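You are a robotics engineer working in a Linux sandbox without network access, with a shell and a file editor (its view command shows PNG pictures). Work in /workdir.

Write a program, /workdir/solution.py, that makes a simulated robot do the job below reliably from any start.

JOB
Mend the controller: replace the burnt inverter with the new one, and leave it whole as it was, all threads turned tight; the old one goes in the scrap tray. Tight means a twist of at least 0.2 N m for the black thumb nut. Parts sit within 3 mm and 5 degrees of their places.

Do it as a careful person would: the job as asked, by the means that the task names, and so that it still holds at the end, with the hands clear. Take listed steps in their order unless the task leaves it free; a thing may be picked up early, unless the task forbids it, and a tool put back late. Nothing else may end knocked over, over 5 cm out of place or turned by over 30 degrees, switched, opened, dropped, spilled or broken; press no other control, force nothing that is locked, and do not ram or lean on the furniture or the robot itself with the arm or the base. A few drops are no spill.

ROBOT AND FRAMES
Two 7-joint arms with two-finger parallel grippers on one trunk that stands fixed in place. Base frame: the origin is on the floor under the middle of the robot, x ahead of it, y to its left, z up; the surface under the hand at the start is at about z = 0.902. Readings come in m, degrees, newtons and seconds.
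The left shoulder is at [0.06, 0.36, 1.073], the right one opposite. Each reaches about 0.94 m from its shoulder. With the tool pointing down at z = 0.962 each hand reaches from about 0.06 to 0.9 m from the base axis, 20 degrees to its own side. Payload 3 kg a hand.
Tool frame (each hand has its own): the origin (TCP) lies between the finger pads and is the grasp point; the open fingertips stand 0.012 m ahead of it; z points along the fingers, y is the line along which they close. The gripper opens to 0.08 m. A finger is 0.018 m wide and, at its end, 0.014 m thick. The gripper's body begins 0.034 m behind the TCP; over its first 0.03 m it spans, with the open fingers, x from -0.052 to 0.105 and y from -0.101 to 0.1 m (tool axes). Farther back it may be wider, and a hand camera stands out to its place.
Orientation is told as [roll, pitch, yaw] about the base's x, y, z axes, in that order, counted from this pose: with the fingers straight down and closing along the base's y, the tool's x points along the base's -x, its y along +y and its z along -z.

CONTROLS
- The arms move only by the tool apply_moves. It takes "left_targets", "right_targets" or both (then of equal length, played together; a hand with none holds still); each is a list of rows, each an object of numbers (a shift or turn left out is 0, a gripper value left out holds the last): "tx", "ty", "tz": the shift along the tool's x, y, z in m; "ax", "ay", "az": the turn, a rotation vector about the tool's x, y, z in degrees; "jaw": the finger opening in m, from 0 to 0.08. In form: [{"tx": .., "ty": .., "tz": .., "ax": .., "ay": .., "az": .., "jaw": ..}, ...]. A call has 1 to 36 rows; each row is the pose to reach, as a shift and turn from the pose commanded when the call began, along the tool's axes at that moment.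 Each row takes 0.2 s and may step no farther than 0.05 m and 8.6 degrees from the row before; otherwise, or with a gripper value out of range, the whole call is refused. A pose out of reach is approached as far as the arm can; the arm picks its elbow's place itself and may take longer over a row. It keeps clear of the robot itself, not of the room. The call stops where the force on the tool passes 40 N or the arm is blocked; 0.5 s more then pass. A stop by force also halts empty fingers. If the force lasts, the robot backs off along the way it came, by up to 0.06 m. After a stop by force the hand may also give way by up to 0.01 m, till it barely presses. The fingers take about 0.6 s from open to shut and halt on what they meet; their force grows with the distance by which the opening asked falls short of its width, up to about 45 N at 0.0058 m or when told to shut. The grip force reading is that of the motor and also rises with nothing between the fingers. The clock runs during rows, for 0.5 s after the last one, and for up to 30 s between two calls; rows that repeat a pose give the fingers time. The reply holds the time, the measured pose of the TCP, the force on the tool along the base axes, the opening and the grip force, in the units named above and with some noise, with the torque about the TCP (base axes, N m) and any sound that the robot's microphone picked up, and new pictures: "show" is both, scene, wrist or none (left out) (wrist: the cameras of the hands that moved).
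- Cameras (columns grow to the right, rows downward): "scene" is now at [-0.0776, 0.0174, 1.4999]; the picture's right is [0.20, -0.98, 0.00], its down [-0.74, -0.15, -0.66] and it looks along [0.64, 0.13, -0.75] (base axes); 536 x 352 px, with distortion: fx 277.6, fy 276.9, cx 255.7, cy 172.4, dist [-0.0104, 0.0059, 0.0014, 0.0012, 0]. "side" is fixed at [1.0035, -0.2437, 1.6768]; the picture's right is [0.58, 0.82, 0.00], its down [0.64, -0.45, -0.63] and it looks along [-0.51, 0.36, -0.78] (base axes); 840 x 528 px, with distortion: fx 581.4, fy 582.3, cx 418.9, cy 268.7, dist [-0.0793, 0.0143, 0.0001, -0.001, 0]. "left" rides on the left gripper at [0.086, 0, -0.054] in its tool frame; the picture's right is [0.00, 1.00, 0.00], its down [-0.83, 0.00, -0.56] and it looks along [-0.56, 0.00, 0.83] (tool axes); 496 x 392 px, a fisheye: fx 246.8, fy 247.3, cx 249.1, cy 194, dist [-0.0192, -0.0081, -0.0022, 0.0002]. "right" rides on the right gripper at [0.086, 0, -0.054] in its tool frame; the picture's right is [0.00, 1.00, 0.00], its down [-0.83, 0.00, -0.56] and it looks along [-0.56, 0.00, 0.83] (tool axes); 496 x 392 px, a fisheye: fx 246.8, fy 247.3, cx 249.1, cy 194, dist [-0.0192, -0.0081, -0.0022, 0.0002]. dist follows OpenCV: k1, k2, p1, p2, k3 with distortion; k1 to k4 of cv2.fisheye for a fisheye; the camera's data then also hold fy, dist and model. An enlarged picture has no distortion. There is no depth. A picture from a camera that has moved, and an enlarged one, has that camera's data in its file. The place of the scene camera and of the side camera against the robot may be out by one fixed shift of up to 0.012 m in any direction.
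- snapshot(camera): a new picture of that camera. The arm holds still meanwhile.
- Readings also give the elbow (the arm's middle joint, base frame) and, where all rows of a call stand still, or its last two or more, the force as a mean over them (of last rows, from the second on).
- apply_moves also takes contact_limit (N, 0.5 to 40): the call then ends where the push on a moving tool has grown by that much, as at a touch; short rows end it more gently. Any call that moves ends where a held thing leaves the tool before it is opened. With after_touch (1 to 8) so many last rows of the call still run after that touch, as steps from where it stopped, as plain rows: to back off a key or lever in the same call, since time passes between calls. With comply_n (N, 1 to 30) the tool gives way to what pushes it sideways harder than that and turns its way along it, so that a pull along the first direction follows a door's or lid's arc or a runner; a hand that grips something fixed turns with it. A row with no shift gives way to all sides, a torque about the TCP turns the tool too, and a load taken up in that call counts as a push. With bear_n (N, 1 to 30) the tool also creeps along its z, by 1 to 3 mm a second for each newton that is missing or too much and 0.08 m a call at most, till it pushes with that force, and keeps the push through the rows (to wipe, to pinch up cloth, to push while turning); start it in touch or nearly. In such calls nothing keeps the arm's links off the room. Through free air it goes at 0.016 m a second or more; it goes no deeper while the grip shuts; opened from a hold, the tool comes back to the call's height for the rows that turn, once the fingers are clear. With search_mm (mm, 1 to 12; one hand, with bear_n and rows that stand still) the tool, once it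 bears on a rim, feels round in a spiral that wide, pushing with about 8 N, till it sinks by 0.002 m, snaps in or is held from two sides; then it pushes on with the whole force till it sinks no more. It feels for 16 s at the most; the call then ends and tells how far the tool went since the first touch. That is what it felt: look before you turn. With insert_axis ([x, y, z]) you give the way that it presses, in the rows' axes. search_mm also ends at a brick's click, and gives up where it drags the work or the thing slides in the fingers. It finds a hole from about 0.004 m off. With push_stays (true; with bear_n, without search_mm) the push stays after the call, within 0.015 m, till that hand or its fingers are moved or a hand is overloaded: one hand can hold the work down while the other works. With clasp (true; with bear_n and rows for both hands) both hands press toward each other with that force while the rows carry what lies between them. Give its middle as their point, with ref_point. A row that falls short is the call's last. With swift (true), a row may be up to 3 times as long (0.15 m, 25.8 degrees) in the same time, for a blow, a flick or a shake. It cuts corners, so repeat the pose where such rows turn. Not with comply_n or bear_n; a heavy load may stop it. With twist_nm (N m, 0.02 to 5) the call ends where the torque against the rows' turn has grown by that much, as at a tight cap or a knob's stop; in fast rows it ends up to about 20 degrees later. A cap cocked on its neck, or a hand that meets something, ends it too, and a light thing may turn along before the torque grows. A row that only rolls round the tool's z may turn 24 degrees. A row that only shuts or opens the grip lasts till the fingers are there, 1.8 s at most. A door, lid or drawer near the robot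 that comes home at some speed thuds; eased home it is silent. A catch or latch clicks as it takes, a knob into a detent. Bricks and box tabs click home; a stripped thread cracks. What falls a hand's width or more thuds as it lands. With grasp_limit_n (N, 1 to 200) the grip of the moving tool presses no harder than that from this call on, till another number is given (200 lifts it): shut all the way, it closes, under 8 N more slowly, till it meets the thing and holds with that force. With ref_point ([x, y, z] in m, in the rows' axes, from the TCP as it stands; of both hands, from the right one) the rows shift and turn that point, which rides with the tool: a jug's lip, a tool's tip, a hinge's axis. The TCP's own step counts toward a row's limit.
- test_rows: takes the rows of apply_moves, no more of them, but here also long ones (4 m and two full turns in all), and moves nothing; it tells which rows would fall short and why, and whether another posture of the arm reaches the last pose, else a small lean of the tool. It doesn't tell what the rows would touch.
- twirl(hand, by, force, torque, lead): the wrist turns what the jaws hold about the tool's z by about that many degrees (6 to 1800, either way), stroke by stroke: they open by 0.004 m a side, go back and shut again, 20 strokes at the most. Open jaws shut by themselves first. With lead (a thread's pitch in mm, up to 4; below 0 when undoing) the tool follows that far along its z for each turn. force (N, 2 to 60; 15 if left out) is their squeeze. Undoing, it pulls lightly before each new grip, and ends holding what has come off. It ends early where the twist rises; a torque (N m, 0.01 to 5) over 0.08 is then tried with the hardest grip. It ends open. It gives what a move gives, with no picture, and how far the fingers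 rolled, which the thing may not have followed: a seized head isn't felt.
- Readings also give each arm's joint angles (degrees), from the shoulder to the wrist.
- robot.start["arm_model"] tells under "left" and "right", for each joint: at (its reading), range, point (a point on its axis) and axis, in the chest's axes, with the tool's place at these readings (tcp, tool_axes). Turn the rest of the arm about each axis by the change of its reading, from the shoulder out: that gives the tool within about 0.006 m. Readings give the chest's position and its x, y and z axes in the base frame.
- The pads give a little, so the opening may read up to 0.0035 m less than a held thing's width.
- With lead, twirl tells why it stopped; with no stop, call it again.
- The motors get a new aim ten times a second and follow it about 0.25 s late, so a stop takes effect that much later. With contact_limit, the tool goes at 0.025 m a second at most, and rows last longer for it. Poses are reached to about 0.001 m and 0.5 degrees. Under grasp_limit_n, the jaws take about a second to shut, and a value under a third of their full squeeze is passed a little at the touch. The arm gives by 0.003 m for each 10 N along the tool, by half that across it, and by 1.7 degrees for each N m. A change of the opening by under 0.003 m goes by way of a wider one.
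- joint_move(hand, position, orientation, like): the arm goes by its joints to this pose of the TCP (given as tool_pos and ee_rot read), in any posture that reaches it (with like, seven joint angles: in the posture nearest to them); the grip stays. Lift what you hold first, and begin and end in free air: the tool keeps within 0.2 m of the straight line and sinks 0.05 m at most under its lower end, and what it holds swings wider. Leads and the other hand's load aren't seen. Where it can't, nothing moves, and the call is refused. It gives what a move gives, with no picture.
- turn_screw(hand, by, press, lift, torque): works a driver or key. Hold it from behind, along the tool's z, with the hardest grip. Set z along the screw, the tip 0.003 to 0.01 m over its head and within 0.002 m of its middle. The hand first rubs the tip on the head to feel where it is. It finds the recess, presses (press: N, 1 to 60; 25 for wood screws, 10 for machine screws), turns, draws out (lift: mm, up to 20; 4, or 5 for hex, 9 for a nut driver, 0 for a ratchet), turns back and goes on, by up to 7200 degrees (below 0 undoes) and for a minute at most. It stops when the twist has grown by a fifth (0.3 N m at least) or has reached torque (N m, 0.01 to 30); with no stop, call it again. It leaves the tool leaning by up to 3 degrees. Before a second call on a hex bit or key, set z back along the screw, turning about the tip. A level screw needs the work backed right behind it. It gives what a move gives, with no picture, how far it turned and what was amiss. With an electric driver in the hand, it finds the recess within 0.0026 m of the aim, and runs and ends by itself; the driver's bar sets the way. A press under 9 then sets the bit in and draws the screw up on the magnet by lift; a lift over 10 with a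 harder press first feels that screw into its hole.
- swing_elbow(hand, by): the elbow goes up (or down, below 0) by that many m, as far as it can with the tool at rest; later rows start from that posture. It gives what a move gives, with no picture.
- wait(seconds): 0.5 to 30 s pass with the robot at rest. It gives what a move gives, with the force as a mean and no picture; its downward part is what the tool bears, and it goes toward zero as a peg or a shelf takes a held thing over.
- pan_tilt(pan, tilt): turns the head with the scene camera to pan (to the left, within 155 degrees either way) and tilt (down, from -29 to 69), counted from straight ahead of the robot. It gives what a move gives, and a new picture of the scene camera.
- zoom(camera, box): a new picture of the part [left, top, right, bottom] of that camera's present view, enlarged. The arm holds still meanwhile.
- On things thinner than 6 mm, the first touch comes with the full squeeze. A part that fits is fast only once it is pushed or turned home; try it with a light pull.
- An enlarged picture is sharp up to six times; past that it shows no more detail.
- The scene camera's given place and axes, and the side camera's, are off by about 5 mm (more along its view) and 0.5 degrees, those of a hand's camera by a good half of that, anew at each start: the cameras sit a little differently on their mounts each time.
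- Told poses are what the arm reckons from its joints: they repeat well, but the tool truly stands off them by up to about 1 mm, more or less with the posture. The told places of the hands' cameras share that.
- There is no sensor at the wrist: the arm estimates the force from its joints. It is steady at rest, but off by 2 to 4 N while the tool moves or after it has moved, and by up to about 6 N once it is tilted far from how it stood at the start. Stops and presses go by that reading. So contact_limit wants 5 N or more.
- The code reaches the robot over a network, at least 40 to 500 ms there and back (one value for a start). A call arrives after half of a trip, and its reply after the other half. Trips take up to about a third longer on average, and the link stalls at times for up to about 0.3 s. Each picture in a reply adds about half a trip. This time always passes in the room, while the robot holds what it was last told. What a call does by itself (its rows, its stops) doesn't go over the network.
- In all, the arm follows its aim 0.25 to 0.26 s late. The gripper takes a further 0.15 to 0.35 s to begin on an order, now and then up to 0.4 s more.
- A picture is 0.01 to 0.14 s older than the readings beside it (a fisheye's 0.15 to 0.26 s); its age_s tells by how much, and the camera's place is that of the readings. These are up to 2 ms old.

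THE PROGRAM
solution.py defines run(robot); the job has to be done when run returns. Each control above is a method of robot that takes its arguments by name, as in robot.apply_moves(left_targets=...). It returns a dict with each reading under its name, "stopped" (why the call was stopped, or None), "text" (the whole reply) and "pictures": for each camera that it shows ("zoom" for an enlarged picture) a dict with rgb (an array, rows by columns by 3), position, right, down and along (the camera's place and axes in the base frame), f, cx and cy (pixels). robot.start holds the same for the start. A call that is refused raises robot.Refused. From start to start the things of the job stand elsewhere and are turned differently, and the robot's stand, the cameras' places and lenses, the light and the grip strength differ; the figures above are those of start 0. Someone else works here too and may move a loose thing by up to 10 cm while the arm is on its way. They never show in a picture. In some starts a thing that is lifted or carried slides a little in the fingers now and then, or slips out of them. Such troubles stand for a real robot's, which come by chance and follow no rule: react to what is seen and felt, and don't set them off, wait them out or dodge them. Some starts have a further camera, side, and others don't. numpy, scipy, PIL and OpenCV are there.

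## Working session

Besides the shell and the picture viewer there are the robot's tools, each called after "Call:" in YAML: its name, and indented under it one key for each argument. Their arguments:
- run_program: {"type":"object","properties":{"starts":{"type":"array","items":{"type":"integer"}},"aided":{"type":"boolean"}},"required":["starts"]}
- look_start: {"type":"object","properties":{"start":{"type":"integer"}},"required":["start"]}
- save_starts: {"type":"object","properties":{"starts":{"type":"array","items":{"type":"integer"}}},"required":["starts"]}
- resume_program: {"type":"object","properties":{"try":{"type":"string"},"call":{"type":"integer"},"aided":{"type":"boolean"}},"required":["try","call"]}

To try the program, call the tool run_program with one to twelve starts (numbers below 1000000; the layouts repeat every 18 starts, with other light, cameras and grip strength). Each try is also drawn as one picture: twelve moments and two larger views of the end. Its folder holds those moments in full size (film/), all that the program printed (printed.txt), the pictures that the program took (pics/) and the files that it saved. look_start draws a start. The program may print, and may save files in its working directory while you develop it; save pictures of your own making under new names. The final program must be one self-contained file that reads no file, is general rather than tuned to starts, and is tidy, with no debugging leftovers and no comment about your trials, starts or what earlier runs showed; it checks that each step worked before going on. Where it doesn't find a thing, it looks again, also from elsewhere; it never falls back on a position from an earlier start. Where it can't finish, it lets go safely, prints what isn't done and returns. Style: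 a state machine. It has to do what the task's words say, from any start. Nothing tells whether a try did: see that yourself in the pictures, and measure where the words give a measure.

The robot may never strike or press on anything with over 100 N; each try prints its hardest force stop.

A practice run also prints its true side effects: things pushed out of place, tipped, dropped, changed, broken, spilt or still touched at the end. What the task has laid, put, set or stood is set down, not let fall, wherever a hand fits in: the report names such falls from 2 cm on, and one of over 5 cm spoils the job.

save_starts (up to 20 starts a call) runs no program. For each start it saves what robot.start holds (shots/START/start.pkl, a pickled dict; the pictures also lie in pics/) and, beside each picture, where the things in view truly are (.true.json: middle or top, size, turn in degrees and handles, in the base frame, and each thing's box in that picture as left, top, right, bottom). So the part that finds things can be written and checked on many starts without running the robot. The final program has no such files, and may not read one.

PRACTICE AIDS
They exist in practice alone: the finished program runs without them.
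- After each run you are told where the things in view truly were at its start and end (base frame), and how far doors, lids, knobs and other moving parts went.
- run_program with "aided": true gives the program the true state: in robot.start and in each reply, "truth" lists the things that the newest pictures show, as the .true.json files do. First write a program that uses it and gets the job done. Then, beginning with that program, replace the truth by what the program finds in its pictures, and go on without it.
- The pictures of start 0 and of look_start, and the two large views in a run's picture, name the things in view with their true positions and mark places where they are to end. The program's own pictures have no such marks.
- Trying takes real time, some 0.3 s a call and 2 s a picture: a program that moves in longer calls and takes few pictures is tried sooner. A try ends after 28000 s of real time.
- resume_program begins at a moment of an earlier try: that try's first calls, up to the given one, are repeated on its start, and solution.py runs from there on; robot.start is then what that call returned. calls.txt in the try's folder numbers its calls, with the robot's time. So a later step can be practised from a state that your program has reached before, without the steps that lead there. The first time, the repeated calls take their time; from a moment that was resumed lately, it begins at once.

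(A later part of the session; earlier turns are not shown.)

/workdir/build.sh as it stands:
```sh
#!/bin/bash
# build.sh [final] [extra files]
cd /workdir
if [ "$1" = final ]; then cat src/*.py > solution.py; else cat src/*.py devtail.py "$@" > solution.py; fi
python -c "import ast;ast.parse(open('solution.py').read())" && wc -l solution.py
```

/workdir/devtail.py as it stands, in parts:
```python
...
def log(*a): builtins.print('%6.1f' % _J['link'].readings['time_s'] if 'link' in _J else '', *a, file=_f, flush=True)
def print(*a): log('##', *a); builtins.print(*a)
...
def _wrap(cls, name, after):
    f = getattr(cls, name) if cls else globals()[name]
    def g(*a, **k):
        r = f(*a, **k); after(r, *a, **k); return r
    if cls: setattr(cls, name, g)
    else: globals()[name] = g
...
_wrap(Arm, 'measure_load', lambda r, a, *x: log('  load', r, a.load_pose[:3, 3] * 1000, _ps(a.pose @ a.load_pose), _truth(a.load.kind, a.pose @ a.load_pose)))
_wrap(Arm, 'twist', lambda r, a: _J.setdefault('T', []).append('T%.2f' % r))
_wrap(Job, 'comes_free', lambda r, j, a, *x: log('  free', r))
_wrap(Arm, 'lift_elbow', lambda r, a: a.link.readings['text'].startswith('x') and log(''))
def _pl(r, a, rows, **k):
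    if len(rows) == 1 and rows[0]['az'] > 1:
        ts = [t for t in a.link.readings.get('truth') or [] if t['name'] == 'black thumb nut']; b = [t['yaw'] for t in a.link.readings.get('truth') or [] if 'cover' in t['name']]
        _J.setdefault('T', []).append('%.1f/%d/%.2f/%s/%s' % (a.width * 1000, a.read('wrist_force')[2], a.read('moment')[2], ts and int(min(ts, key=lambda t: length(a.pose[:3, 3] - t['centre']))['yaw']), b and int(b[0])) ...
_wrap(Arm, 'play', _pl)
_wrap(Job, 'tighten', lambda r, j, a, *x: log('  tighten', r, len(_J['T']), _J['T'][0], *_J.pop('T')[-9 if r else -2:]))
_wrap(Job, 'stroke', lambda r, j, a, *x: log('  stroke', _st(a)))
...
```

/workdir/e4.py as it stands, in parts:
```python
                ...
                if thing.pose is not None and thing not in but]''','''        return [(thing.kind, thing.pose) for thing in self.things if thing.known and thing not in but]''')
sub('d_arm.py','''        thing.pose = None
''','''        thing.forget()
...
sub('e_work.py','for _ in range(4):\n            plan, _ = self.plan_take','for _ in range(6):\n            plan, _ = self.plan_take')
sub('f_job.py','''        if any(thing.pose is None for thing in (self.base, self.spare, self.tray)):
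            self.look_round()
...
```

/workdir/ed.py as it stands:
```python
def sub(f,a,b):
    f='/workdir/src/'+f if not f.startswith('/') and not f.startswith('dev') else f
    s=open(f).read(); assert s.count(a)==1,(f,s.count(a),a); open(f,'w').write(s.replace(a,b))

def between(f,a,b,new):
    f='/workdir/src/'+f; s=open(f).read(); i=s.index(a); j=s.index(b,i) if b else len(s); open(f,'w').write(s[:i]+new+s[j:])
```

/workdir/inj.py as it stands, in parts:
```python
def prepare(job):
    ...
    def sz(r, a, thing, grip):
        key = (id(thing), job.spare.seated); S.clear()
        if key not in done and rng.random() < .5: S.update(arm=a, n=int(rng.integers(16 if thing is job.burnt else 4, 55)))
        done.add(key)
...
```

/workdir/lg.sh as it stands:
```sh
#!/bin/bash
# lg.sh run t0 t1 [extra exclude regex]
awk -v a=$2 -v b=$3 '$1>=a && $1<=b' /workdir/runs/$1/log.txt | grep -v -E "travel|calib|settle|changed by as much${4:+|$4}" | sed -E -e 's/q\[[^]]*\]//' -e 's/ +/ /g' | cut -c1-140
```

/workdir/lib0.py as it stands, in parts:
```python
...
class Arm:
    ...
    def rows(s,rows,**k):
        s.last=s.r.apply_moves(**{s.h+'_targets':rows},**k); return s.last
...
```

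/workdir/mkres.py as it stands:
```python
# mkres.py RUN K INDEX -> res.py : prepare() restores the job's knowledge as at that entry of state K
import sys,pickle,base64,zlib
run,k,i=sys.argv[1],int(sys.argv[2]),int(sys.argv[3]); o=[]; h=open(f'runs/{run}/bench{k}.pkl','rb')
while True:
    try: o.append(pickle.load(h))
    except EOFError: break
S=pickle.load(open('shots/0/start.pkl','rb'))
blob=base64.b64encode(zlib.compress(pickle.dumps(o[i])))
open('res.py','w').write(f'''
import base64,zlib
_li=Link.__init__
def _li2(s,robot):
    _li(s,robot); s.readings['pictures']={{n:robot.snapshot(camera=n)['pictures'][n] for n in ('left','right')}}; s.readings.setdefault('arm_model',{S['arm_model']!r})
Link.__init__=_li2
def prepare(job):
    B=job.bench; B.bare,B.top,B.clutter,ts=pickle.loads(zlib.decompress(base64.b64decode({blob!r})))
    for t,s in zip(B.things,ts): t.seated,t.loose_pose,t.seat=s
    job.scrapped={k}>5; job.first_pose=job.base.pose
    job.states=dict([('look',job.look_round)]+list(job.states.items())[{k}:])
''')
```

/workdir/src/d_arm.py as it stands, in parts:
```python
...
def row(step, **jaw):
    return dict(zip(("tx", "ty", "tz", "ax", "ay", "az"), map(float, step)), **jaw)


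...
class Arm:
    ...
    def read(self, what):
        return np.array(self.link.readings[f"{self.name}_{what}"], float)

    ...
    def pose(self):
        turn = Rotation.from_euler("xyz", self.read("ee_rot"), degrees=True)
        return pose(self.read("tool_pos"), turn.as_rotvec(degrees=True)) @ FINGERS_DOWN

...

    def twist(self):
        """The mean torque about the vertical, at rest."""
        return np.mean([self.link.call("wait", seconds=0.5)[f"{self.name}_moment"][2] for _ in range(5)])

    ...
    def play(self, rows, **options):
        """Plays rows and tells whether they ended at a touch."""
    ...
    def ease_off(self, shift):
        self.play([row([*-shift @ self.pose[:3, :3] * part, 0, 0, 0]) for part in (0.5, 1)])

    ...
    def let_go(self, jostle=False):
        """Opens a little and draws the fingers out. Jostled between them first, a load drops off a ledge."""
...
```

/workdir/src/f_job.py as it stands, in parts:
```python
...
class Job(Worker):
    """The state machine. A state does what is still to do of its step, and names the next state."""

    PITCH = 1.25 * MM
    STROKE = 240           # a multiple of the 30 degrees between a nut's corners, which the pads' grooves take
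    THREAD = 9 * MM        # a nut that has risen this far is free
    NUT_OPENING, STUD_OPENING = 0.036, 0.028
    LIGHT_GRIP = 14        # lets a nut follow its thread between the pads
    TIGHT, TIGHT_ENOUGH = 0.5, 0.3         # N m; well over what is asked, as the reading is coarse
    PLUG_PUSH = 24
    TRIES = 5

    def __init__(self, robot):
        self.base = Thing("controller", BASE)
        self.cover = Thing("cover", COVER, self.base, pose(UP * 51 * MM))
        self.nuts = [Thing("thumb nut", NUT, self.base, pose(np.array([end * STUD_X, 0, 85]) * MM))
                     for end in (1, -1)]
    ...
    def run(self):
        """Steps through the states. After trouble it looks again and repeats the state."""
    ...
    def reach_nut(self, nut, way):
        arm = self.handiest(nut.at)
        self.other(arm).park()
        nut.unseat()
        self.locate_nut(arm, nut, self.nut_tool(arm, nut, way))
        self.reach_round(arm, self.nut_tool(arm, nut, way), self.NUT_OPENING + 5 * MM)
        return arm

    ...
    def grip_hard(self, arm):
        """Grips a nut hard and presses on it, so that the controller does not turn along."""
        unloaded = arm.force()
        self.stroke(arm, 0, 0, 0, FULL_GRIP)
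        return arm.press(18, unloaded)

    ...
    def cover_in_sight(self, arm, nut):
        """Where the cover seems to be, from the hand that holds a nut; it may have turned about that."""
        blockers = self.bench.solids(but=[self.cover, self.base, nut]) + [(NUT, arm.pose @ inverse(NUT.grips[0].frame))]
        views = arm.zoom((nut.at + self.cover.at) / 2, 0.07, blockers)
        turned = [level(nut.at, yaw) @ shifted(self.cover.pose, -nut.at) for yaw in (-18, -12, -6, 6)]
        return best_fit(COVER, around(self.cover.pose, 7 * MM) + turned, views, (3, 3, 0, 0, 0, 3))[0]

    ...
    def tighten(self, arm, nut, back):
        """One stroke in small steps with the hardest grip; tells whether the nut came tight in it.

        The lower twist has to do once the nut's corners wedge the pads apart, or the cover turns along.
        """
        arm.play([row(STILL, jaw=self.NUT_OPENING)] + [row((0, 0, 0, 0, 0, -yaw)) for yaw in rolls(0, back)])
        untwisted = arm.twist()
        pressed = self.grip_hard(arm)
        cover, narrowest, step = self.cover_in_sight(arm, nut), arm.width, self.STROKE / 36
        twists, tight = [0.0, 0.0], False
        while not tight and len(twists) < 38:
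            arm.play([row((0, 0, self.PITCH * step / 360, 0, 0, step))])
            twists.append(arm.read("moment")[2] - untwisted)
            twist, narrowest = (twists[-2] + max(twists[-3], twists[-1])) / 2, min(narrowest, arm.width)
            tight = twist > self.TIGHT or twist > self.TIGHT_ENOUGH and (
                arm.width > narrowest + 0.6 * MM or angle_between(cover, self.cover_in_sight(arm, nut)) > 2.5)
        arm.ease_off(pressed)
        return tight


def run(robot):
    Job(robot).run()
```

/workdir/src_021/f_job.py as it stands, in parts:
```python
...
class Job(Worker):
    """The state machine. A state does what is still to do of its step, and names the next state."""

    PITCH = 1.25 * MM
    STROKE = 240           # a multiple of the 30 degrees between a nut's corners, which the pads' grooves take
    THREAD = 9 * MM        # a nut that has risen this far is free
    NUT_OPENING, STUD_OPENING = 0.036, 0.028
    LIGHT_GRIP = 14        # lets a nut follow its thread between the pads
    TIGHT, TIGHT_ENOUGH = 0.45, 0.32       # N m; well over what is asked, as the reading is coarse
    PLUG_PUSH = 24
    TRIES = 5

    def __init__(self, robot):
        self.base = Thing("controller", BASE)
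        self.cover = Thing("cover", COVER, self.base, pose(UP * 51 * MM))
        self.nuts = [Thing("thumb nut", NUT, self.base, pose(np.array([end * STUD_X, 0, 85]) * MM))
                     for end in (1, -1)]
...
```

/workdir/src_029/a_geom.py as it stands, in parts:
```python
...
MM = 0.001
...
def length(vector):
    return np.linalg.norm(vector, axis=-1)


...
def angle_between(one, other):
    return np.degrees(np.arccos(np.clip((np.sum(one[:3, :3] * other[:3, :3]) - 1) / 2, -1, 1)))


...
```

```bash
cd /workdir && ./lg.sh 030_start48 840 1480 'COVER|TRAY|HOLDER|n7 v2' | cut -c1-130
```

```text
 876.3 fit#2 NUT n1 v2 (561.7 202.5 908.6 y-117.1 t179.4) like 0.52 err [ 0.74 -0.46 -0.43] yaw 142.0 tilt 180
 886.1 fit#4 NUT n1 v2 (589.9 -150.5 909.4 y133.8 t0.1) like 0.66 err [-0.14 -0.52 0.42] yaw 43.0 tilt 0
 906.5 STATE do the nuts up tight cpu 4
 938.0 fit#8 NUT n1 v2 (561.7 202.4 908.2 y71.3 t179.6) like 0.59 err [ 0.71 -0.64 -0.83] yaw 142.0 tilt 180
 974.3 lower l (561.3 202.5 915.8 y-37.6 t1.1) w37.5 F[-0.1 -0.6 -0.9]
 980.1 seize l (562.2 202.4 915.2 y-37.6 t1.0) w24.9 F[-0.6 -0.3 -0.3]
 985.4 fit#9 NUT n6 v1 (0.5 -0.0 6.6 y-150.6 t1.0) like 0.66 
 985.4 load True [ 0.53 -0.03 6.57] (610.4 181.0 1019.5 y66.9 t179.0) err [ 0.4 0.04 -0.47] yaw 120.0 tilt 179
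 991.6 lower l (610.3 179.2 922.1 y-60.9 t1.0) w24.9 F[ 0.5 -0.4 0. ]
 994.7 touch True l (610.2 179.2 915.2 y-60.9 t0.9) w24.9 F[-0.2 0.2 0.2] dz 3.6
 999.4 let_go l (610.5 179.8 1023.9 y-60.4 t0.9) w37.8 F[ 0.2 -0.1 -2.6]
1034.6 fit#11 NUT n1 v2 (609.5 179.3 908.9 y-90.2 t0.0) like 0.54 err [-0.52 -0.72 -0.14] yaw 120.0 tilt 180
1072.4 lower l (610.2 183.9 917.3 y-104.9 t25.0) w37.8 F[ 0.5 -1.7 0.2]
1078.2 seize l (610.4 182.4 917.8 y-105.6 t24.9) w24.6 F[ 0.7 -1.4 -0.7]
1086.7 fit#12 NUT n6 v1 (0.7 -0.1 9.5 y164.5 t25.2) like 0.76 
1086.7 load True [ 0.69 -0.09 9.49] (618.8 249.7 1026.5 y-179.5 t104.7) err [-0.23 -0.33 -0.46] yaw -89.0 tilt 105
1093.0 lower l (627.6 251.8 927.3 y14.7 t50.0) w24.6 F[-2. 0. 0.9]
1095.8 touch True l (627.8 251.9 921.6 y14.0 t49.7) w24.6 F[-1.9 -0.4 1.4] dz 5.4
1101.0 let_go l (642.0 255.9 1027.6 y13.9 t49.7) w37.8 F[-1.5 0.3 0.9]
1125.6 fit#14 NUT n1 v2 (625.7 246.2 913.7 y-179.7 t90.0) like 0.64 err [ 0.72 0.16 -0.32] yaw -75.0 tilt 90
1148.4 lower l (617.3 244.1 918.5 y-164.5 t49.9) w37.8 F[ 1.5 -0.7 -0.4]
1154.2 seize l (617.3 244.3 919.7 y-164.7 t50.2) w23.1 F[2.7 0.6 0.9]
1161.5 fit#15 NUT n6 v1 (0.9 -0.1 10.4 y-15.7 t140.1) like 0.79 
1161.5 load True [ 0.86 -0.09 10.36] (609.8 168.6 1020.9 y-121.0 t14.5) err [-0.17 -0.41 -0.13] yaw 7.0 tilt 14
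1167.7 lower l (611.1 173.7 925.8 y-104.3 t24.8) w23.1 F[ 0.6 -1.6 1. ]
1170.5 touch True l (610.4 174.0 920.4 y-104.3 t24.8) w23.1 F[ 0.9 -0.8 0.9] dz 5.6
1175.2 let_go l (611.9 182.0 1026.3 y-104.2 t24.9) w36.3 F[ 1. -0.4 -1. ]
1180.6 fit#17 NUT n1 v2 (610.0 172.3 908.5 y-111.9 t0.0) like 0.71 err [ 0.03 -0.72 -0.54] yaw 8.0 tilt 0
1189.4 lower l (609.7 172.6 916.1 y-51.6 t0.4) w36.3 F[-0.5 0. -0.5]
1195.2 seize l (610.3 171.8 916.2 y-52.0 t0.3) w24.0 F[ 1. 0. -1.]
1205.8 fit#19 NUT n6 v1 (1.0 -0.0 7.2 y-67.2 t179.9) like 0.69 
1205.8 load True [ 0.96 -0.02 7.21] (665.8 100.2 1019.3 y-119.8 t0.2) err [-0.19 -0.78 -0.71] yaw 0.0 tilt 0
1209.9 lower l (665.6 98.1 1015.2 y-62.9 t0.5) w24.0 F[ 0.1 -1.4 0. ]
1209.9 fit#20 NUT n6 v1 (0.7 -0.0 7.3 y5.5 t179.6) like 0.72 
1209.9 load True [ 0.73 -0.05 7.35] (665.2 98.8 1007.9 y-121.9 t0.2) err [ 0.21 -0.21 -1.14] yaw -2.0 tilt 0
1218.3 touch True l (666.5 98.2 1001.7 y-62.3 t0.4) w23.4 F[ 0.2 -1.3 0.2] dz 4.8
1222.1 let_go l (665.5 98.5 1023.0 y-62.3 t0.3) w36.3 F[-0.9 -0.2 -2.2]
1229.5 fit#23 NUT n1 v2 (666.1 100.0 993.8 y-114.4 t0.0) like 0.54 err [ 0.07 0.04 -0.16] yaw 7.0 tilt 0
1236.4 lower l (666.3 100.1 1001.5 y65.8 t0.4) w41.4 F[-0.8 -2.1 -0.4]
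1242.4 stroke l (665.4 99.9 1000.8 y-175.0 t0.1) w24.6 F[-2.6 -1.5 0. ]
1249.4 stroke l (665.8 100.0 1000.7 y-175.3 t0.3) w24.0 F[ 0.6 -0.3 -1.3]
1256.3 stroke l (666.4 100.0 999.4 y-175.2 t0.2) w25.2 F[ 0.2 0.9 -1.4]
1263.4 stroke l (666.4 100.2 998.5 y-174.9 t0.2) w25.5 F[ 0.5 0.7 -0.5]
1270.3 stroke l (666.1 100.3 997.9 y-175.0 t0.2) w23.7 F[ 0. -1.6 -1.6]
1277.3 stroke l (665.9 100.3 997.3 y-174.9 t0.2) w25.2 F[ 0.5 0.3 -0.7]
1284.4 stroke l (665.9 100.3 996.8 y-174.9 t0.2) w25.5 F[ 1.1 -1.5 -0.6]
1290.8 stroke l (666.1 100.4 995.6 y-62.4 t0.1) w24.0 F[-0.3 2.3 -0.4]
1303.2 stroke l (666.1 100.0 995.8 y65.4 t0.2) w24.0 F[-0.1 -2. 0.7]
1312.4 press l (666.0 100.0 995.9 y65.4 t0.6) w24.0 F[-2.1 0.4 16.8]
1353.5 tighten False 37 T0.35 23.4/13/0.14/125/-92 23.4/12/0.37/119/-92
1367.5 stroke l (666.2 99.8 996.1 y65.4 t0.4) w24.6 F[-0.6 0.5 0.3]
1376.7 press l (666.3 99.8 996.0 y65.4 t0.6) w24.6 F[-0.6 -0.3 15.1]
1407.4 tighten True 25 T0.16 24.3/13/0.28/17/-92 23.4/13/0.14/17/-92 23.4/14/0.30/11/-92 23.4/13/0.13/5/-92 23.4/11/0.26/-1/-92 23
1411.7 let_go l (665.8 99.6 1023.6 y-94.6 t0.4) w36.3 F[ 0. -1.5 -0.8]
1415.9 fit#30 NUT n1 v2 (666.6 99.8 986.5 y94.2 t0.0) like 0.74 err [-0.43 -0.22 -0.49] yaw -25.0 tilt 0
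1427.2 fit#32 NUT n1 v2 (590.2 -150.2 908.6 y133.7 t0.1) like 0.62 err [ 0.2 -0.18 -0.39] yaw 43.0 tilt 0
1437.5 lower r (590.0 -150.4 916.6 y73.6 t0.1) w38.1 F[ 0.1 0.6 -0.7]
1439.2 ## do the nuts up tight: the fingers did not close on the thumb nut
1443.8 let_go r (590.5 -150.1 1023.2 y73.6 t0.1) w12.9 F[ 1.1 -1.9 -1.9]
```

```bash
cd /workdir; grep -h "tighten True" runs/030_start48/log.txt | cut -c1-260; grep -h "tighten True" runs/029*/log.txt | sed 's#/\[\]/\[\]##g' | cut -c1-200
```

```text
1407.4   tighten True 25 T0.16 24.3/13/0.28/17/-92 23.4/13/0.14/17/-92 23.4/14/0.30/11/-92 23.4/13/0.13/5/-92 23.4/11/0.26/-1/-92 23.4/12/0.39/-7/-92 23.4/11/0.64/-13/-92 23.4/11/0.68/-19/-92 23.4/14/0.68/-25/-92
1764.6   tighten True 22 T-0.04 24.6/12/-0.09/-3/-92 24.6/13/-0.05/-8/-92 24.0/13/-0.04/-11/-92 23.4/13/-0.01/-12/-92 23.4/15/0.04/-17/-92 23.4/14/0.26/-23/-92 23.4/14/0.16/-29/-92 23.4/14/0.43/-35/-92 23.4/13/0.53/-41/-92
 892.0   tighten True 13 T-0.01 24.7/14/0.07 24.7/13/0.10 24.0/14/-0.15 23.5/13/0.05 23.5/14/0.17 23.5/15/0.38 23.5/13/0.39 23.5/12/0.44 23.5/14/0.58
1058.0   tighten True 33 T0.01 24.7/13/0.09 24.5/11/0.13 24.5/11/0.31 24.0/11/0.21 23.5/10/0.28 23.5/12/0.45 23.5/9/0.44 23.5/10/0.52 23.5/11/0.82
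 963.3   tighten True 7 T0.07 T0.07 24.0/11/0.00 23.5/10/0.13 23.5/11/0.41 23.5/10/0.25 23.5/12/0.52 23.5/14/0.67
1122.3   tighten True 13 T0.08 23.5/13/0.02 23.5/14/0.14 23.5/14/0.20 23.5/16/0.27 23.5/15/0.35 23.5/15/0.20 23.5/14/0.49 23.5/14/0.50 23.5/15/0.69
1389.8   tighten True 9 T0.10 T0.10 24.9/15/0.25 24.9/15/0.08 24.4/16/0.13 23.5/17/0.15 23.2/18/0.42 23.2/14/0.38 23.5/16/0.71 23.5/17/0.69
1591.2   tighten True 34 T0.03 24.9/16/0.26 24.9/14/0.24 24.6/14/0.15 24.1/16/0.06 23.5/15/0.09 23.2/15/0.42 23.2/16/0.42 23.5/15/0.56 23.5/14/0.70
 864.4   tighten True 21 T-0.11 24.5/17/0.09 24.5/16/-0.02 23.5/14/0.06 23.2/14/0.17 23.2/12/0.18 23.2/14/0.18 23.2/13/0.39 23.2/14/0.39 23.2/14/0.61
1037.3   tighten True 36 T-0.10 23.2/12/0.07 23.2/13/-0.02 23.2/14/0.07 23.2/13/0.12 23.2/12/0.01 23.2/13/0.13 23.2/15/0.11 23.2/12/0.28 23.2/12/0.57
 848.1   tighten True 34 T-0.11 25.0/15/-0.14 25.0/13/0.13 25.0/14/0.28 25.0/14/0.20 25.0/12/-0.05 24.4/12/0.13 23.7/13/-0.08 23.4/11/0.27 23.4/12/0.62
1045.1   tighten True 4 T-0.09 T-0.09 23.9/15/0.03 23.4/13/0.23 23.4/12/0.65
1171.6   tighten True 36 T0.09 24.8/16/0.17 24.5/13/0.27 24.0/14/0.14 23.5/13/0.34 23.5/16/0.47 23.5/15/0.34 23.5/14/0.43 23.5/13/0.62 23.5/13/0.73
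1405.7   tighten True 4 T-0.15 T-0.15 24.0/13/0.10 23.5/15/0.25 23.5/14/0.75
```

```bash
cd /workdir && cat > brk.py <<'E'
_pp=prepare
def prepare(job):
    _pp(job)
    def test():
        for nut in job.nuts:
            arm=job.reach_nut(nut,1); u=arm.twist(); p=job.grip_hard(arm); o=[]
            for k in range(30):
                arm.play([row((0,0,0,0,0,-3))])
                ts=[t for t in arm.link.readings.get('truth') or [] if t['name']=='black thumb nut']
                o.append('%.2f/%d'%(u-arm.read('moment')[2],min(ts,key=lambda t:length(arm.pose[:3,3]-t['centre']))['yaw']))
            print(*o); arm.ease_off(p); arm.let_go()
    job.states={'look':job.look_round,'test':test}
E
python mkres.py 029_start124 9 0 && ./build.sh res.py brk.py && tail -n1 runs/029_start124/calls.txt runs/029_start120/calls.txt
```

```text
1822 solution.py
==> runs/029_start124/calls.txt <==
521 1058.9 s apply_moves

==> runs/029_start120/calls.txt <==
528 1051.5 s apply_moves
```

Call:
resume_program:
  try: "runs/029_start124"
  call: 521
  aided: true

```text
start 124: the program ran to its end; ended at 1238 s after 148 calls; force stops 0; side effects: none; picture: runs/031_start124/film.png
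truly, at the start (base frame, m): motor controller base middle [0.651, 0.136, 0.95], turned -109.0 degrees; inverter middle [0.841, 0.101, 0.923], turned 118.0 degrees; blue controller cover middle [0.651, 0.136, 0.953], turned -109.0 degrees; black thumb nut middle [0.67, 0.192, 0.987], turned -109.0 degrees; black thumb nut middle [0.631, 0.079, 0.987], turned -109.0 degrees; scrap top [0.71, -0.115, 0.906], turned -90.0 degrees; scrap tray middle [0.71, -0.115, 0.919], turned -90.0 degrees; parts scale middle [0.698, -0.35, 0.911], turned -90.0 degrees; parts scale tare button middle [0.612, -0.405, 0.921], slid to -0.0 (shut 0.0, open 0.002); spares holder middle [0.7, 0.29, 0.909], turned -90.0 degrees
truly, at the end (base frame, m): motor controller base middle [0.65, 0.137, 0.95], turned -110.0 degrees; inverter middle [0.643, 0.118, 0.949], turned -110.0 degrees; blue controller cover middle [0.649, 0.137, 0.953], turned -110.0 degrees; black thumb nut middle [0.67, 0.193, 0.987], turned 77.0 degrees; black thumb nut middle [0.629, 0.08, 0.987], turned 68.0 degrees; burnt inverter middle [0.711, -0.093, 0.927], turned -120.0 degrees; scrap top [0.71, -0.115, 0.906], turned -90.0 degrees; parts scale tare button middle [0.612, -0.405, 0.921], slid to -0.0 (shut 0.0, open 0.002); parts scale middle [0.698, -0.35, 0.911], turned -90.0 degrees; spares holder middle [0.7, 0.29, 0.909], turned -90.0 degrees
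truly, parts that move: parts scale tare button slides from 0 (shut) to 2 (open) mm: -0 at the start, -0 to -0 on the way, -0 at the end; left rework bench drawer slides from 0 (shut) to 415 (open) mm: 0 at the start, 0 to 0 on the way, 0 at the end
0.08/10 -0.02/10 0.03/10 -0.01/11 -0.18/11 -0.19/11 -0.08/11 0.17/11 0.14/14 0.11/17 0.19/20 0.13/22 -0.04/25 0.00/29 -0.12/32 -0.17/35 -0.09/38 -0.28/41 -0.24/44 -0.24/47 -0.10/50 -0.09/53 -0.34/56 -0.22/59 -0.10/62 -0.25/65 -0.09/68 -0.16/71 -0.30/74 -0.04/77
0.29/1 0.15/1 0.09/2 0.09/2 -0.00/2 -0.26/2 0.22/2 0.54/2 0.49/5 0.42/7 0.50/10 0.45/13 0.29/16 0.14/19 0.17/22 0.25/25 0.12/29 0.03/31 0.18/34 0.10/38 -0.00/41 -0.01/44 0.15/47 0.02/50 -0.07/53 0.03/56 -0.10/59 0.03/62 -0.05/65 0.04/68
The controller is mended.
```

```bash
cd /workdir; python - <<'E'
import glob,re,numpy as np
R=[]
for f in sorted(glob.glob('runs/0[23]*/log.txt')):
    for l in open(f):
        m=re.search(r'tighten False 37 T(\S+) (\S+) (\S+)',l)
        if m:
            try: R.append([float(m[1])]+[float(x.split('/')[k]) for x in (m[2],m[3]) for k in (2,0)]+[int(f.split('start')[1].split('/')[0])])
            except Exception as e: pass
R=np.array(R); np.set_printoptions(suppress=True); print(len(R)); print(R[:,[5,0,1,3,4]])
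E
```

```text
17
[[ 18.     0.05  -0.09  -0.13  24.8 ]
 [ 22.    -0.3   -0.15  -0.09  24.5 ]
 [ 36.     0.08   0.1    0.1   23.3 ]
 [ 39.     0.02   0.07   0.07  23.4 ]
 [ 40.    -0.15  -0.06  -0.04  23.3 ]
 [ 42.     0.31   0.08   0.32  23.6 ]
 [ 45.     0.27   0.13   0.17  24.5 ]
 [ 53.     0.1    0.16   0.24  23.5 ]
 [ 53.     0.13   0.5    0.65  23.3 ]
 [108.    -0.24  -0.09  -0.1   23.5 ]
 [109.     0.02   0.29   0.32  23.2 ]
 [120.     0.05   0.02   0.13  23.2 ]
 [124.    -0.1    0.32   0.35  23.4 ]
 [125.     0.2    0.08   0.11  23.5 ]
 [125.     0.15   0.47   0.52  23.5 ]
 [ 48.     0.35   0.14   0.37  23.4 ]
 [ 48.    -0.09  -0.17  -0.21  23.4 ]]
```

```bash
cd /workdir && cat > e5.py <<'E'
from ed import *
between('d_arm.py','    def twist(self):','    # reach','''    def twist(self, roll, sink=0.0):
        """Rolls the tool a little and reads the torque about the vertical."""
        self.play([row((0, 0, sink, 0, 0, roll))])
        return self.read("moment")[2]

''')
between('f_job.py','        untwisted = arm.twist()','def run(robot)','''        step = self.STROKE / 36
        untwisted = np.mean([arm.twist(roll) for roll in (-step, step) * 4])
        pressed = self.grip_hard(arm)
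        cover, narrowest, twists, signs = self.cover_in_sight(arm, nut), arm.width, [0.0], 0
        while signs < 2 and len(twists) <= 36:
            twists.append(arm.twist(step, self.PITCH * step / 360) - untwisted)
            twist, narrowest = np.mean(twists[-2:]), min(narrowest, arm.width)
            if twist > self.TIGHT or twist > self.TIGHT_ENOUGH and (
                    arm.width > narrowest + 0.6 * MM or angle_between(cover, self.cover_in_sight(arm, nut)) > 2.5):
                signs += 1
        arm.ease_off(pressed)
        return signs == 2


''')
sub('f_job.py','TIGHT, TIGHT_ENOUGH = 0.5, 0.3 ','TIGHT, TIGHT_ENOUGH = 0.45, 0.3')
sub('f_job.py','tells whether the nut came tight in it.','tells whether the nut twice felt tight in it.')
sub('devtail.py','''_wrap(Arm, 'twist', lambda r, a: _J.setdefault('T', []).append('T%.2f' % r))\n''','')
sub('devtail.py',"rows[0]['az'] > 1","abs(rows[0]['az']) > 1")
sub('devtail.py',"_J['T'][0], *","'T%.2f' % np.mean([float(t.split('/')[2]) for t in _J['T'][:8]]), *")
E
python e5.py; sed -i 's/rng.random() < .5/rng.random() < .3/' inj.py; ./build.sh inj.py
```

```text
1818 solution.py
```

Call:
run_program:
  starts: [55,56,57,59,61,63,67,68]
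  aided: true

```text
start 55: the program ran to its end; ended at 1372 s after 638 calls; force stops 0; side effects: none; picture: runs/032_start55/film.png
truly, at the start (base frame, m): motor controller base middle [0.672, 0.001, 0.95], turned -125.0 degrees; inverter middle [0.74, 0.14, 0.923], turned -100.0 degrees; blue controller cover middle [0.672, 0.001, 0.953], turned -125.0 degrees; black thumb nut middle [0.706, 0.05, 0.987], turned -125.0 degrees; black thumb nut middle [0.638, -0.048, 0.987], turned -125.0 degrees; scrap top [0.71, -0.215, 0.906], turned -90.0 degrees; scrap tray middle [0.71, -0.215, 0.919], turned -90.0 degrees; spares holder middle [0.7, 0.19, 0.909], turned -90.0 degrees; parts scale tare button middle [0.612, -0.505, 0.921], slid to -0.0 (shut 0.0, open 0.002); parts scale middle [0.698, -0.45, 0.911], turned -90.0 degrees; safety goggles middle [0.898, 0.15, 0.939], turned -70.0 degrees
truly, at the end (base frame, m): motor controller base middle [0.678, -0.017, 0.95], turned -118.0 degrees; inverter middle [0.669, -0.035, 0.949], turned -118.0 degrees; blue controller cover middle [0.679, -0.018, 0.953], turned -118.0 degrees; black thumb nut middle [0.706, 0.036, 0.987], turned -5.0 degrees; black thumb nut middle [0.65, -0.07, 0.987], turned 18.0 degrees; burnt inverter middle [0.71, -0.195, 0.927], turned -120.0 degrees; scrap top [0.71, -0.215, 0.906], turned -90.0 degrees; parts scale tare button middle [0.612, -0.505, 0.921], slid to -0.0 (shut 0.0, open 0.002); parts scale middle [0.698, -0.45, 0.911], turned -90.0 degrees; scrap tray middle [0.71, -0.215, 0.919], turned -90.0 degrees; spares holder middle [0.7, 0.19, 0.909], turned -90.0 degrees
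truly, parts that move: parts scale tare button slides from 0 (shut) to 2 (open) mm: -0 at the start, -0 to -0 on the way, -0 at the end; left rework bench drawer slides from 0 (shut) to 415 (open) mm: 0 at the start, 0 to 0 on the way, 0 at the end
do the nuts up tight: the thumb nut slipped out of the fingers
The controller is mended.

start 56: the program ran to its end; ended at 1438 s after 656 calls; force stops 0; side effects: none; picture: runs/032_start56/film.png
truly, at the start (base frame, m): motor controller base middle [0.643, 0.003, 0.95], turned -79.0 degrees; inverter middle [0.822, -0.002, 0.923], turned -25.0 degrees; blue controller cover middle [0.643, 0.003, 0.953], turned -79.0 degrees; black thumb nut middle [0.631, 0.062, 0.987], turned -79.0 degrees; black thumb nut middle [0.654, -0.056, 0.987], turned -79.0 degrees; scrap top [0.71, -0.215, 0.906], turned -90.0 degrees; spares holder middle [0.7, 0.19, 0.909], turned -90.0 degrees; scrap tray middle [0.71, -0.215, 0.919], turned -90.0 degrees; parts scale middle [0.698, -0.45, 0.911], turned -90.0 degrees; safety goggles middle [0.898, 0.15, 0.939], turned -70.0 degrees; parts scale tare button middle [0.612, -0.505, 0.921], slid to -0.0 (shut 0.0, open 0.002)
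truly, at the end (base frame, m): motor controller base middle [0.643, 0.003, 0.95], turned -81.0 degrees; inverter middle [0.646, -0.017, 0.949], turned -81.0 degrees; blue controller cover middle [0.644, 0.002, 0.953], turned -81.0 degrees; black thumb nut middle [0.634, 0.062, 0.987], turned 60.0 degrees; black thumb nut middle [0.652, -0.057, 0.987], turned 92.0 degrees; burnt inverter middle [0.71, -0.195, 0.927], turned -89.0 degrees; scrap top [0.71, -0.215, 0.906], turned -90.0 degrees; parts scale tare button middle [0.612, -0.505, 0.921], slid to -0.0 (shut 0.0, open 0.002); parts scale middle [0.698, -0.45, 0.911], turned -90.0 degrees; scrap tray middle [0.71, -0.215, 0.919], turned -90.0 degrees; spares holder middle [0.7, 0.19, 0.909], turned -90.0 degrees
truly, parts that move: parts scale tare button slides from 0 (shut) to 2 (open) mm: -0 at the start, -0 to -0 on the way, -0 at the end; left rework bench drawer slides from 0 (shut) to 415 (open) mm: 0 at the start, 0 to 0 on the way, 0 at the end
take the nuts off: the thumb nut slipped out of the fingers
plug the new inverter in: the new inverter slipped out of the fingers
do the nuts up tight: the thumb nut slipped out of the fingers
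The controller is mended.

start 57: the program ran to its end; ended at 1186 s after 494 calls; force stops 0; side effects: none; picture: runs/032_start57/film.png
truly, at the start (base frame, m): motor controller base middle [0.645, 0.021, 0.95], turned -88.0 degrees; inverter middle [0.748, 0.122, 0.923], turned 38.0 degrees; blue controller cover middle [0.645, 0.021, 0.953], turned -88.0 degrees; black thumb nut middle [0.643, 0.08, 0.987], turned -88.0 degrees; black thumb nut middle [0.648, -0.039, 0.987], turned -88.0 degrees; scrap top [0.71, -0.215, 0.906], turned -90.0 degrees; spares holder middle [0.7, 0.19, 0.909], turned -90.0 degrees; scrap tray middle [0.71, -0.215, 0.919], turned -90.0 degrees; parts scale middle [0.698, -0.45, 0.911], turned -90.0 degrees; parts scale tare button middle [0.612, -0.505, 0.921], slid to -0.0 (shut 0.0, open 0.002); safety goggles middle [0.898, 0.15, 0.939], turned -70.0 degrees
truly, at the end (base frame, m): motor controller base middle [0.645, 0.02, 0.95], turned -88.0 degrees; inverter middle [0.646, 0.0, 0.949], turned -88.0 degrees; blue controller cover middle [0.634, 0.059, 0.968], turned -86.0 degrees; black thumb nut middle [0.59, 0.22, 0.909], turned 89.0 degrees; black thumb nut middle [0.59, -0.17, 0.909], turned 90.0 degrees; burnt inverter middle [0.71, -0.194, 0.927], turned -89.0 degrees; scrap top [0.71, -0.215, 0.906], turned -90.0 degrees; parts scale tare button middle [0.612, -0.505, 0.921], slid to -0.0 (shut 0.0, open 0.002); parts scale middle [0.698, -0.45, 0.911], turned -90.0 degrees; scrap tray middle [0.71, -0.215, 0.919], turned -90.0 degrees; spares holder middle [0.7, 0.19, 0.909], turned -90.0 degrees
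truly, parts that move: parts scale tare button slides from 0 (shut) to 2 (open) mm: -0 at the start, -0 to -0 on the way, -0 at the end; left rework bench drawer slides from 0 (shut) to 415 (open) mm: 0 at the start, 0 to 0 on the way, 0 at the end
put the cover on: the cover slipped out of the fingers
put the cover on: the controller is not to be seen
put the cover on: the controller is not to be seen
put the cover on: the controller is not to be seen
put the cover on: the controller is not to be seen
Not done: put the cover on; do the nuts up tight; put the controller back

start 59: the program ran to its end; ended at 1681 s after 773 calls; force stops 0; side effects: mc burnt was dropped, not set down; picture: runs/032_start59/film.png
truly, at the start (base frame, m): motor controller base middle [0.631, 0.109, 0.95], turned -37.0 degrees; inverter middle [0.731, 0.315, 0.923], turned 115.0 degrees; blue controller cover middle [0.631, 0.109, 0.953], turned -37.0 degrees; black thumb nut middle [0.583, 0.146, 0.987], turned -37.0 degrees; black thumb nut middle [0.678, 0.073, 0.987], turned -37.0 degrees; scrap top [0.653, -0.068, 0.906], turned 8.0 degrees; spares holder middle [0.7, 0.24, 0.909], turned -90.0 degrees; scrap tray middle [0.653, -0.068, 0.919], turned 8.0 degrees
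truly, at the end (base frame, m): motor controller base middle [0.63, 0.121, 0.95], turned -39.0 degrees; inverter middle [0.645, 0.108, 0.949], turned -39.0 degrees; blue controller cover middle [0.63, 0.121, 0.953], turned -39.0 degrees; black thumb nut middle [0.583, 0.158, 0.987], turned -17.0 degrees; black thumb nut middle [0.677, 0.083, 0.987], turned 49.0 degrees; burnt inverter middle [0.665, -0.084, 0.925], turned -150.0 degrees; scrap top [0.654, -0.068, 0.906], turned 8.0 degrees; parts scale tare button middle [0.612, -0.455, 0.921], slid to -0.0 (shut 0.0, open 0.002); parts scale middle [0.698, -0.4, 0.911], turned -90.0 degrees; spares holder middle [0.7, 0.24, 0.909], turned -90.0 degrees
truly, parts that move: parts scale tare button slides from 0 (shut) to 2 (open) mm: -0 at the start, -0 to -0 on the way, -0 at the end; left rework bench drawer slides from 0 (shut) to 415 (open) mm: 0 at the start, 0 to 0 on the way, 0 at the end
put the burnt inverter in the scrap tray: the burnt inverter slipped out of the fingers
do the nuts up tight: the fingers did not close on the thumb nut
do the nuts up tight: the thumb nut slipped out of the fingers
The controller is mended.

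start 61: the program ran to its end; ended at 1133 s after 555 calls; force stops 0; side effects: none; picture: runs/032_start61/film.png
truly, at the start (base frame, m): motor controller base middle [0.756, 0.007, 0.95], turned -93.0 degrees; inverter middle [0.811, 0.153, 0.923], turned -34.0 degrees; blue controller cover middle [0.756, 0.007, 0.953], turned -93.0 degrees; black thumb nut middle [0.759, 0.067, 0.987], turned -93.0 degrees; black thumb nut middle [0.753, -0.053, 0.987], turned -93.0 degrees; scrap top [0.8, -0.193, 0.906], turned 8.0 degrees; scrap tray middle [0.8, -0.193, 0.919], turned 8.0 degrees; parts scale tare button middle [0.662, -0.555, 0.921], slid to -0.0 (shut 0.0, open 0.002); spares holder middle [0.75, 0.14, 0.909], turned -90.0 degrees; parts scale middle [0.748, -0.5, 0.911], turned -90.0 degrees
truly, at the end (base frame, m): motor controller base middle [0.755, 0.005, 0.95], turned -95.0 degrees; inverter middle [0.757, 0.025, 0.949], turned -95.0 degrees; inverter middle [0.754, -0.015, 0.949], turned -95.0 degrees; blue controller cover middle [0.755, 0.006, 0.953], turned -95.0 degrees; black thumb nut middle [0.76, 0.065, 0.987], turned 20.0 degrees; black thumb nut middle [0.75, -0.055, 0.987], turned -50.0 degrees; burnt inverter middle [0.783, -0.186, 0.927], turned -96.0 degrees; scrap top [0.799, -0.193, 0.906], turned 8.0 degrees; parts scale tare button middle [0.662, -0.555, 0.921], slid to -0.0 (shut 0.0, open 0.002); parts scale middle [0.748, -0.5, 0.911], turned -90.0 degrees
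truly, parts that move: parts scale tare button slides from 0 (shut) to 2 (open) mm: -0 at the start, -0 to -0 on the way, -0 at the end; left rework bench drawer slides from 0 (shut) to 415 (open) mm: 0 at the start, 0 to 0 on the way, 0 at the end
put the burnt inverter in the scrap tray: the burnt inverter slipped out of the fingers
The controller is mended.

start 63: the program ran to its end; ended at 932 s after 437 calls; force stops 0; side effects: none; picture: runs/032_start63/film.png
truly, at the start (base frame, m): motor controller base middle [0.741, -0.114, 0.95], turned -91.0 degrees; inverter middle [0.659, -0.048, 0.923], turned -19.0 degrees; blue controller cover middle [0.741, -0.114, 0.953], turned -91.0 degrees; black thumb nut middle [0.742, -0.054, 0.987], turned -91.0 degrees; black thumb nut middle [0.74, -0.174, 0.987], turned -91.0 degrees; scrap top [0.76, -0.315, 0.906], turned -90.0 degrees; spares holder middle [0.75, 0.09, 0.909], turned -90.0 degrees; safety goggles middle [0.948, 0.05, 0.939], turned -70.0 degrees; scrap tray middle [0.76, -0.315, 0.919], turned -90.0 degrees
truly, at the end (base frame, m): motor controller base middle [0.74, -0.115, 0.95], turned -91.0 degrees; inverter middle [0.74, -0.095, 0.949], turned -91.0 degrees; inverter middle [0.901, -0.067, 0.91], turned -27.0 degrees; blue controller cover middle [0.64, -0.361, 0.929], turned -90.0 degrees; black thumb nut middle [0.671, -0.122, 0.909], turned 24.0 degrees; black thumb nut middle [0.64, -0.19, 0.909], turned -1.0 degrees; burnt inverter middle [0.76, -0.295, 0.927], turned -90.0 degrees; scrap top [0.76, -0.315, 0.906], turned -90.0 degrees; scrap tray middle [0.76, -0.315, 0.919], turned -90.0 degrees; parts scale tare button middle [0.662, -0.605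, 0.921], slid to -0.0 (shut 0.0, open 0.002)
truly, parts that move: left rework bench drawer slides from 0 (shut) to 415 (open) mm: 0 at the start, 0 to 0 on the way, 0 at the end; parts scale tare button slides from 0 (shut) to 2 (open) mm: -0 at the start, -0 to -0 on the way, -0 at the end
take the nuts off: the thumb nut slipped out of the fingers
plug the new inverter in: the new inverter slipped out of the fingers
plug the new inverter in: the new inverter cannot be gripped as it must be
plug the new inverter in: the new inverter cannot be gripped as it must be
plug the new inverter in: the new inverter cannot be gripped as it must be
plug the new inverter in: the new inverter cannot be gripped as it must be
Not done: plug the new inverter in; put the cover on; do the nuts up tight; put the controller back

start 67: the program ran to its end; ended at 1451 s after 738 calls; force stops 0; side effects: none; picture: runs/032_start67/film.png
truly, at the start (base frame, m): motor controller base middle [0.737, 0.063, 0.95], turned -56.0 degrees; inverter middle [0.801, 0.325, 0.923], turned -18.0 degrees; blue controller cover middle [0.737, 0.063, 0.953], turned -56.0 degrees; black thumb nut middle [0.703, 0.113, 0.987], turned -56.0 degrees; black thumb nut middle [0.77, 0.014, 0.987], turned -56.0 degrees; scrap top [0.81, -0.165, 0.906], turned -90.0 degrees; scrap tray middle [0.81, -0.165, 0.919], turned -90.0 degrees; parts scale middle [0.798, -0.4, 0.911], turned -90.0 degrees; parts scale tare button middle [0.712, -0.455, 0.921], slid to -0.0 (shut 0.0, open 0.002); spares holder middle [0.8, 0.24, 0.909], turned -90.0 degrees
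truly, at the end (base frame, m): motor controller base middle [0.736, 0.066, 0.95], turned -56.0 degrees; inverter middle [0.748, 0.05, 0.949], turned -57.0 degrees; blue controller cover middle [0.736, 0.066, 0.953], turned -56.0 degrees; black thumb nut middle [0.703, 0.116, 0.987], turned 92.0 degrees; black thumb nut middle [0.77, 0.016, 0.987], turned -39.0 degrees; burnt inverter middle [0.811, -0.165, 0.927], turned -30.0 degrees; scrap top [0.81, -0.165, 0.906], turned -90.0 degrees; parts scale tare button middle [0.712, -0.455, 0.921], slid to -0.0 (shut 0.0, open 0.002); parts scale middle [0.798, -0.4, 0.911], turned -90.0 degrees
truly, parts that move: parts scale tare button slides from 0 (shut) to 2 (open) mm: -0 at the start, -0 to -0 on the way, -0 at the end; left rework bench drawer slides from 0 (shut) to 415 (open) mm: 0 at the start, 0 to 0 on the way, 0 at the end
take the nuts off: the thumb nut slipped out of the fingers
put the burnt inverter in the scrap tray: there is no room to set the burnt inverter down
put the cover on: the cover slipped out of the fingers
The controller is mended.

start 68: the program ran to its end; ended at 1495 s after 714 calls; force stops 0; side effects: none; picture: runs/032_start68/film.png
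truly, at the start (base frame, m): motor controller base middle [0.739, 0.101, 0.95], turned -103.0 degrees; inverter middle [0.759, 0.342, 0.923], turned -130.0 degrees; blue controller cover middle [0.739, 0.101, 0.953], turned -103.0 degrees; black thumb nut middle [0.753, 0.16, 0.987], turned -103.0 degrees; black thumb nut middle [0.726, 0.043, 0.987], turned -103.0 degrees; scrap top [0.76, -0.165, 0.906], turned -90.0 degrees; spares holder middle [0.75, 0.24, 0.909], turned -90.0 degrees; scrap tray middle [0.76, -0.165, 0.919], turned -90.0 degrees
truly, at the end (base frame, m): motor controller base middle [0.738, 0.1, 0.95], turned -104.0 degrees; inverter middle [0.734, 0.08, 0.949], turned -104.0 degrees; blue controller cover middle [0.738, 0.1, 0.953], turned -104.0 degrees; black thumb nut middle [0.753, 0.158, 0.987], turned 1.0 degrees; black thumb nut middle [0.724, 0.041, 0.987], turned 9.0 degrees; burnt inverter middle [0.76, -0.145, 0.927], turned 120.0 degrees; scrap top [0.76, -0.165, 0.906], turned -90.0 degrees; parts scale tare button middle [0.662, -0.455, 0.921], slid to -0.0 (shut 0.0, open 0.002); parts scale middle [0.748, -0.4, 0.911], turned -90.0 degrees; spares holder middle [0.75, 0.24, 0.909], turned -90.0 degrees
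truly, parts that move: parts scale tare button slides from 0 (shut) to 2 (open) mm: -0 at the start, -0 to -0 on the way, -0 at the end; left rework bench drawer slides from 0 (shut) to 415 (open) mm: 0 at the start, 0 to 0 on the way, 0 at the end
put the burnt inverter in the scrap tray: the burnt inverter slipped out of the fingers
do the nuts up tight: the thumb nut slipped out of the fingers
do the nuts up tight: the thumb nut slipped out of the fingers
do the nuts up tight: stopped in row 20 (left hand): the held thing left the tool; the commanded pose is now the measured one
The controller is mended.
```

```bash
cd /workdir && for s in 57 59 63 67 68; do echo == $s; grep -E "##" runs/032_start$s/log.txt | cut -c1-130 | head -7; done; ./lg.sh 032_start57 660 790 'NUT|TRAY|HOLDER' | cut -c1-130 | head -30
```

```text
== 57
 206.2 ## INJECT thumb nut (590.5 219.7 916.2 y29.7 t0.3)
 663.8 ## INJECT cover (632.7 38.7 1055.3 y91.7 t0.1)
 667.4 ## put the cover on: the cover slipped out of the fingers
 814.8 ## put the cover on: the controller is not to be seen
 936.9 ## put the cover on: the controller is not to be seen
1058.6 ## put the cover on: the controller is not to be seen
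1185.4 ## put the cover on: the controller is not to be seen
== 59
 461.8 ## INJECT burnt inverter (628.6 -27.4 1056.4 y120.2 t0.1)
 464.8 ## put the burnt inverter in the scrap tray: the burnt inverter slipped out of the fingers
 737.7 ## do the nuts up tight: the fingers did not close on the thumb nut
 840.5 ## INJECT thumb nut (617.4 84.8 1051.6 y-68.1 t0.3)
 843.0 ## do the nuts up tight: the thumb nut slipped out of the fingers
1681.3 ## The controller is mended.
== 63
 183.8 ## INJECT thumb nut (671.6 -120.9 1018.5 y75.8 t0.3)
 186.7 ## take the nuts off: the thumb nut slipped out of the fingers
 431.2 ## INJECT cover (640.5 -359.8 936.0 y90.0 t0.2)
 587.7 ## INJECT new inverter (739.6 -133.7 1032.2 y89.2 t1.9)
 592.0 ## plug the new inverter in: the new inverter slipped out of the fingers
 723.8 ## plug the new inverter in: the new inverter cannot be gripped as it must be
 792.9 ## plug the new inverter in: the new inverter cannot be gripped as it must be
== 67
 377.9 ## INJECT thumb nut (790.0 149.9 941.0 y-122.2 t0.3)
 380.9 ## take the nuts off: the thumb nut slipped out of the fingers
 520.6 ## INJECT cover (659.6 -159.3 931.2 y90.0 t0.4)
 615.8 ## put the burnt inverter in the scrap tray: there is no room to set the burnt inverter down
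 865.9 ## INJECT cover (704.7 63.3 1000.0 y124.3 t0.0)
 869.1 ## put the cover on: the cover slipped out of the fingers
 991.4 ## INJECT thumb nut (670.9 113.1 1003.8 y33.5 t0.2)
== 68
 493.5 ## INJECT burnt inverter (734.3 82.1 1033.4 y76.6 t0.3)
 496.6 ## put the burnt inverter in the scrap tray: the burnt inverter slipped out of the fingers
 883.7 ## INJECT thumb nut (752.7 158.8 1008.5 y-12.8 t0.3)
 886.7 ## do the nuts up tight: the thumb nut slipped out of the fingers
1159.1 ## INJECT thumb nut (628.9 89.4 953.0 y1.0 t0.4)
1162.3 ## do the nuts up tight: the thumb nut slipped out of the fingers
1304.1 ## do the nuts up tight: stopped in row 20 (left hand): the held thing left the tool; the commanded pose is now the measure
 663.8 ## INJECT cover (632.7 38.7 1055.3 y91.7 t0.1)
 667.4 ## put the cover on: the cover slipped out of the fingers
 670.8 let_go r (633.1 43.4 1095.8 y91.7 t14.0) w12.9 F[-1.7 -2.8 0.5]
 702.1 fit#60 COVER n7 v2 (823.4 -108.9 928.3 y150.4 t0.3) like 0.01 err [ 189.37 -167.93 -39.69] yaw -86.0 tilt 25
 702.1 fit#61 COVER n1 v2 (823.3 -108.9 928.4 y150.4 t0.3) like 0.01 err [ 189.34 -167.93 -39.65] yaw -86.0 tilt 25
 714.7 fit#62 COVER n7 v2 (621.6 29.1 952.1 y93.5 t0.0) like 0.21 err [-12.41 -29.92 -15.92] yaw -86.0 tilt 25
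 714.7 fit#63 COVER n15 v2 (624.4 35.6 962.0 y93.7 t6.5) like 0.28 err [ -9.61 -23.44 -5.96] yaw -86.0 tilt 25
 714.7 fit#64 COVER n15 v2 (625.3 45.4 963.1 y92.9 t10.2) like 0.32 err [ -8.75 -13.57 -4.93] yaw -86.0 tilt 25
 724.1 fit#65 BASE n7 v2 (644.8 18.5 901.0 y91.9 t0.0) like 0.11 err [-0.18 -1.53 -1. ] yaw -88.0 tilt 0
 724.1 fit#66 BASE n15 v2 (644.8 18.5 901.0 y91.9 t0.0) like 0.11 err [-0.18 -1.53 -1. ] yaw -88.0 tilt 0
```

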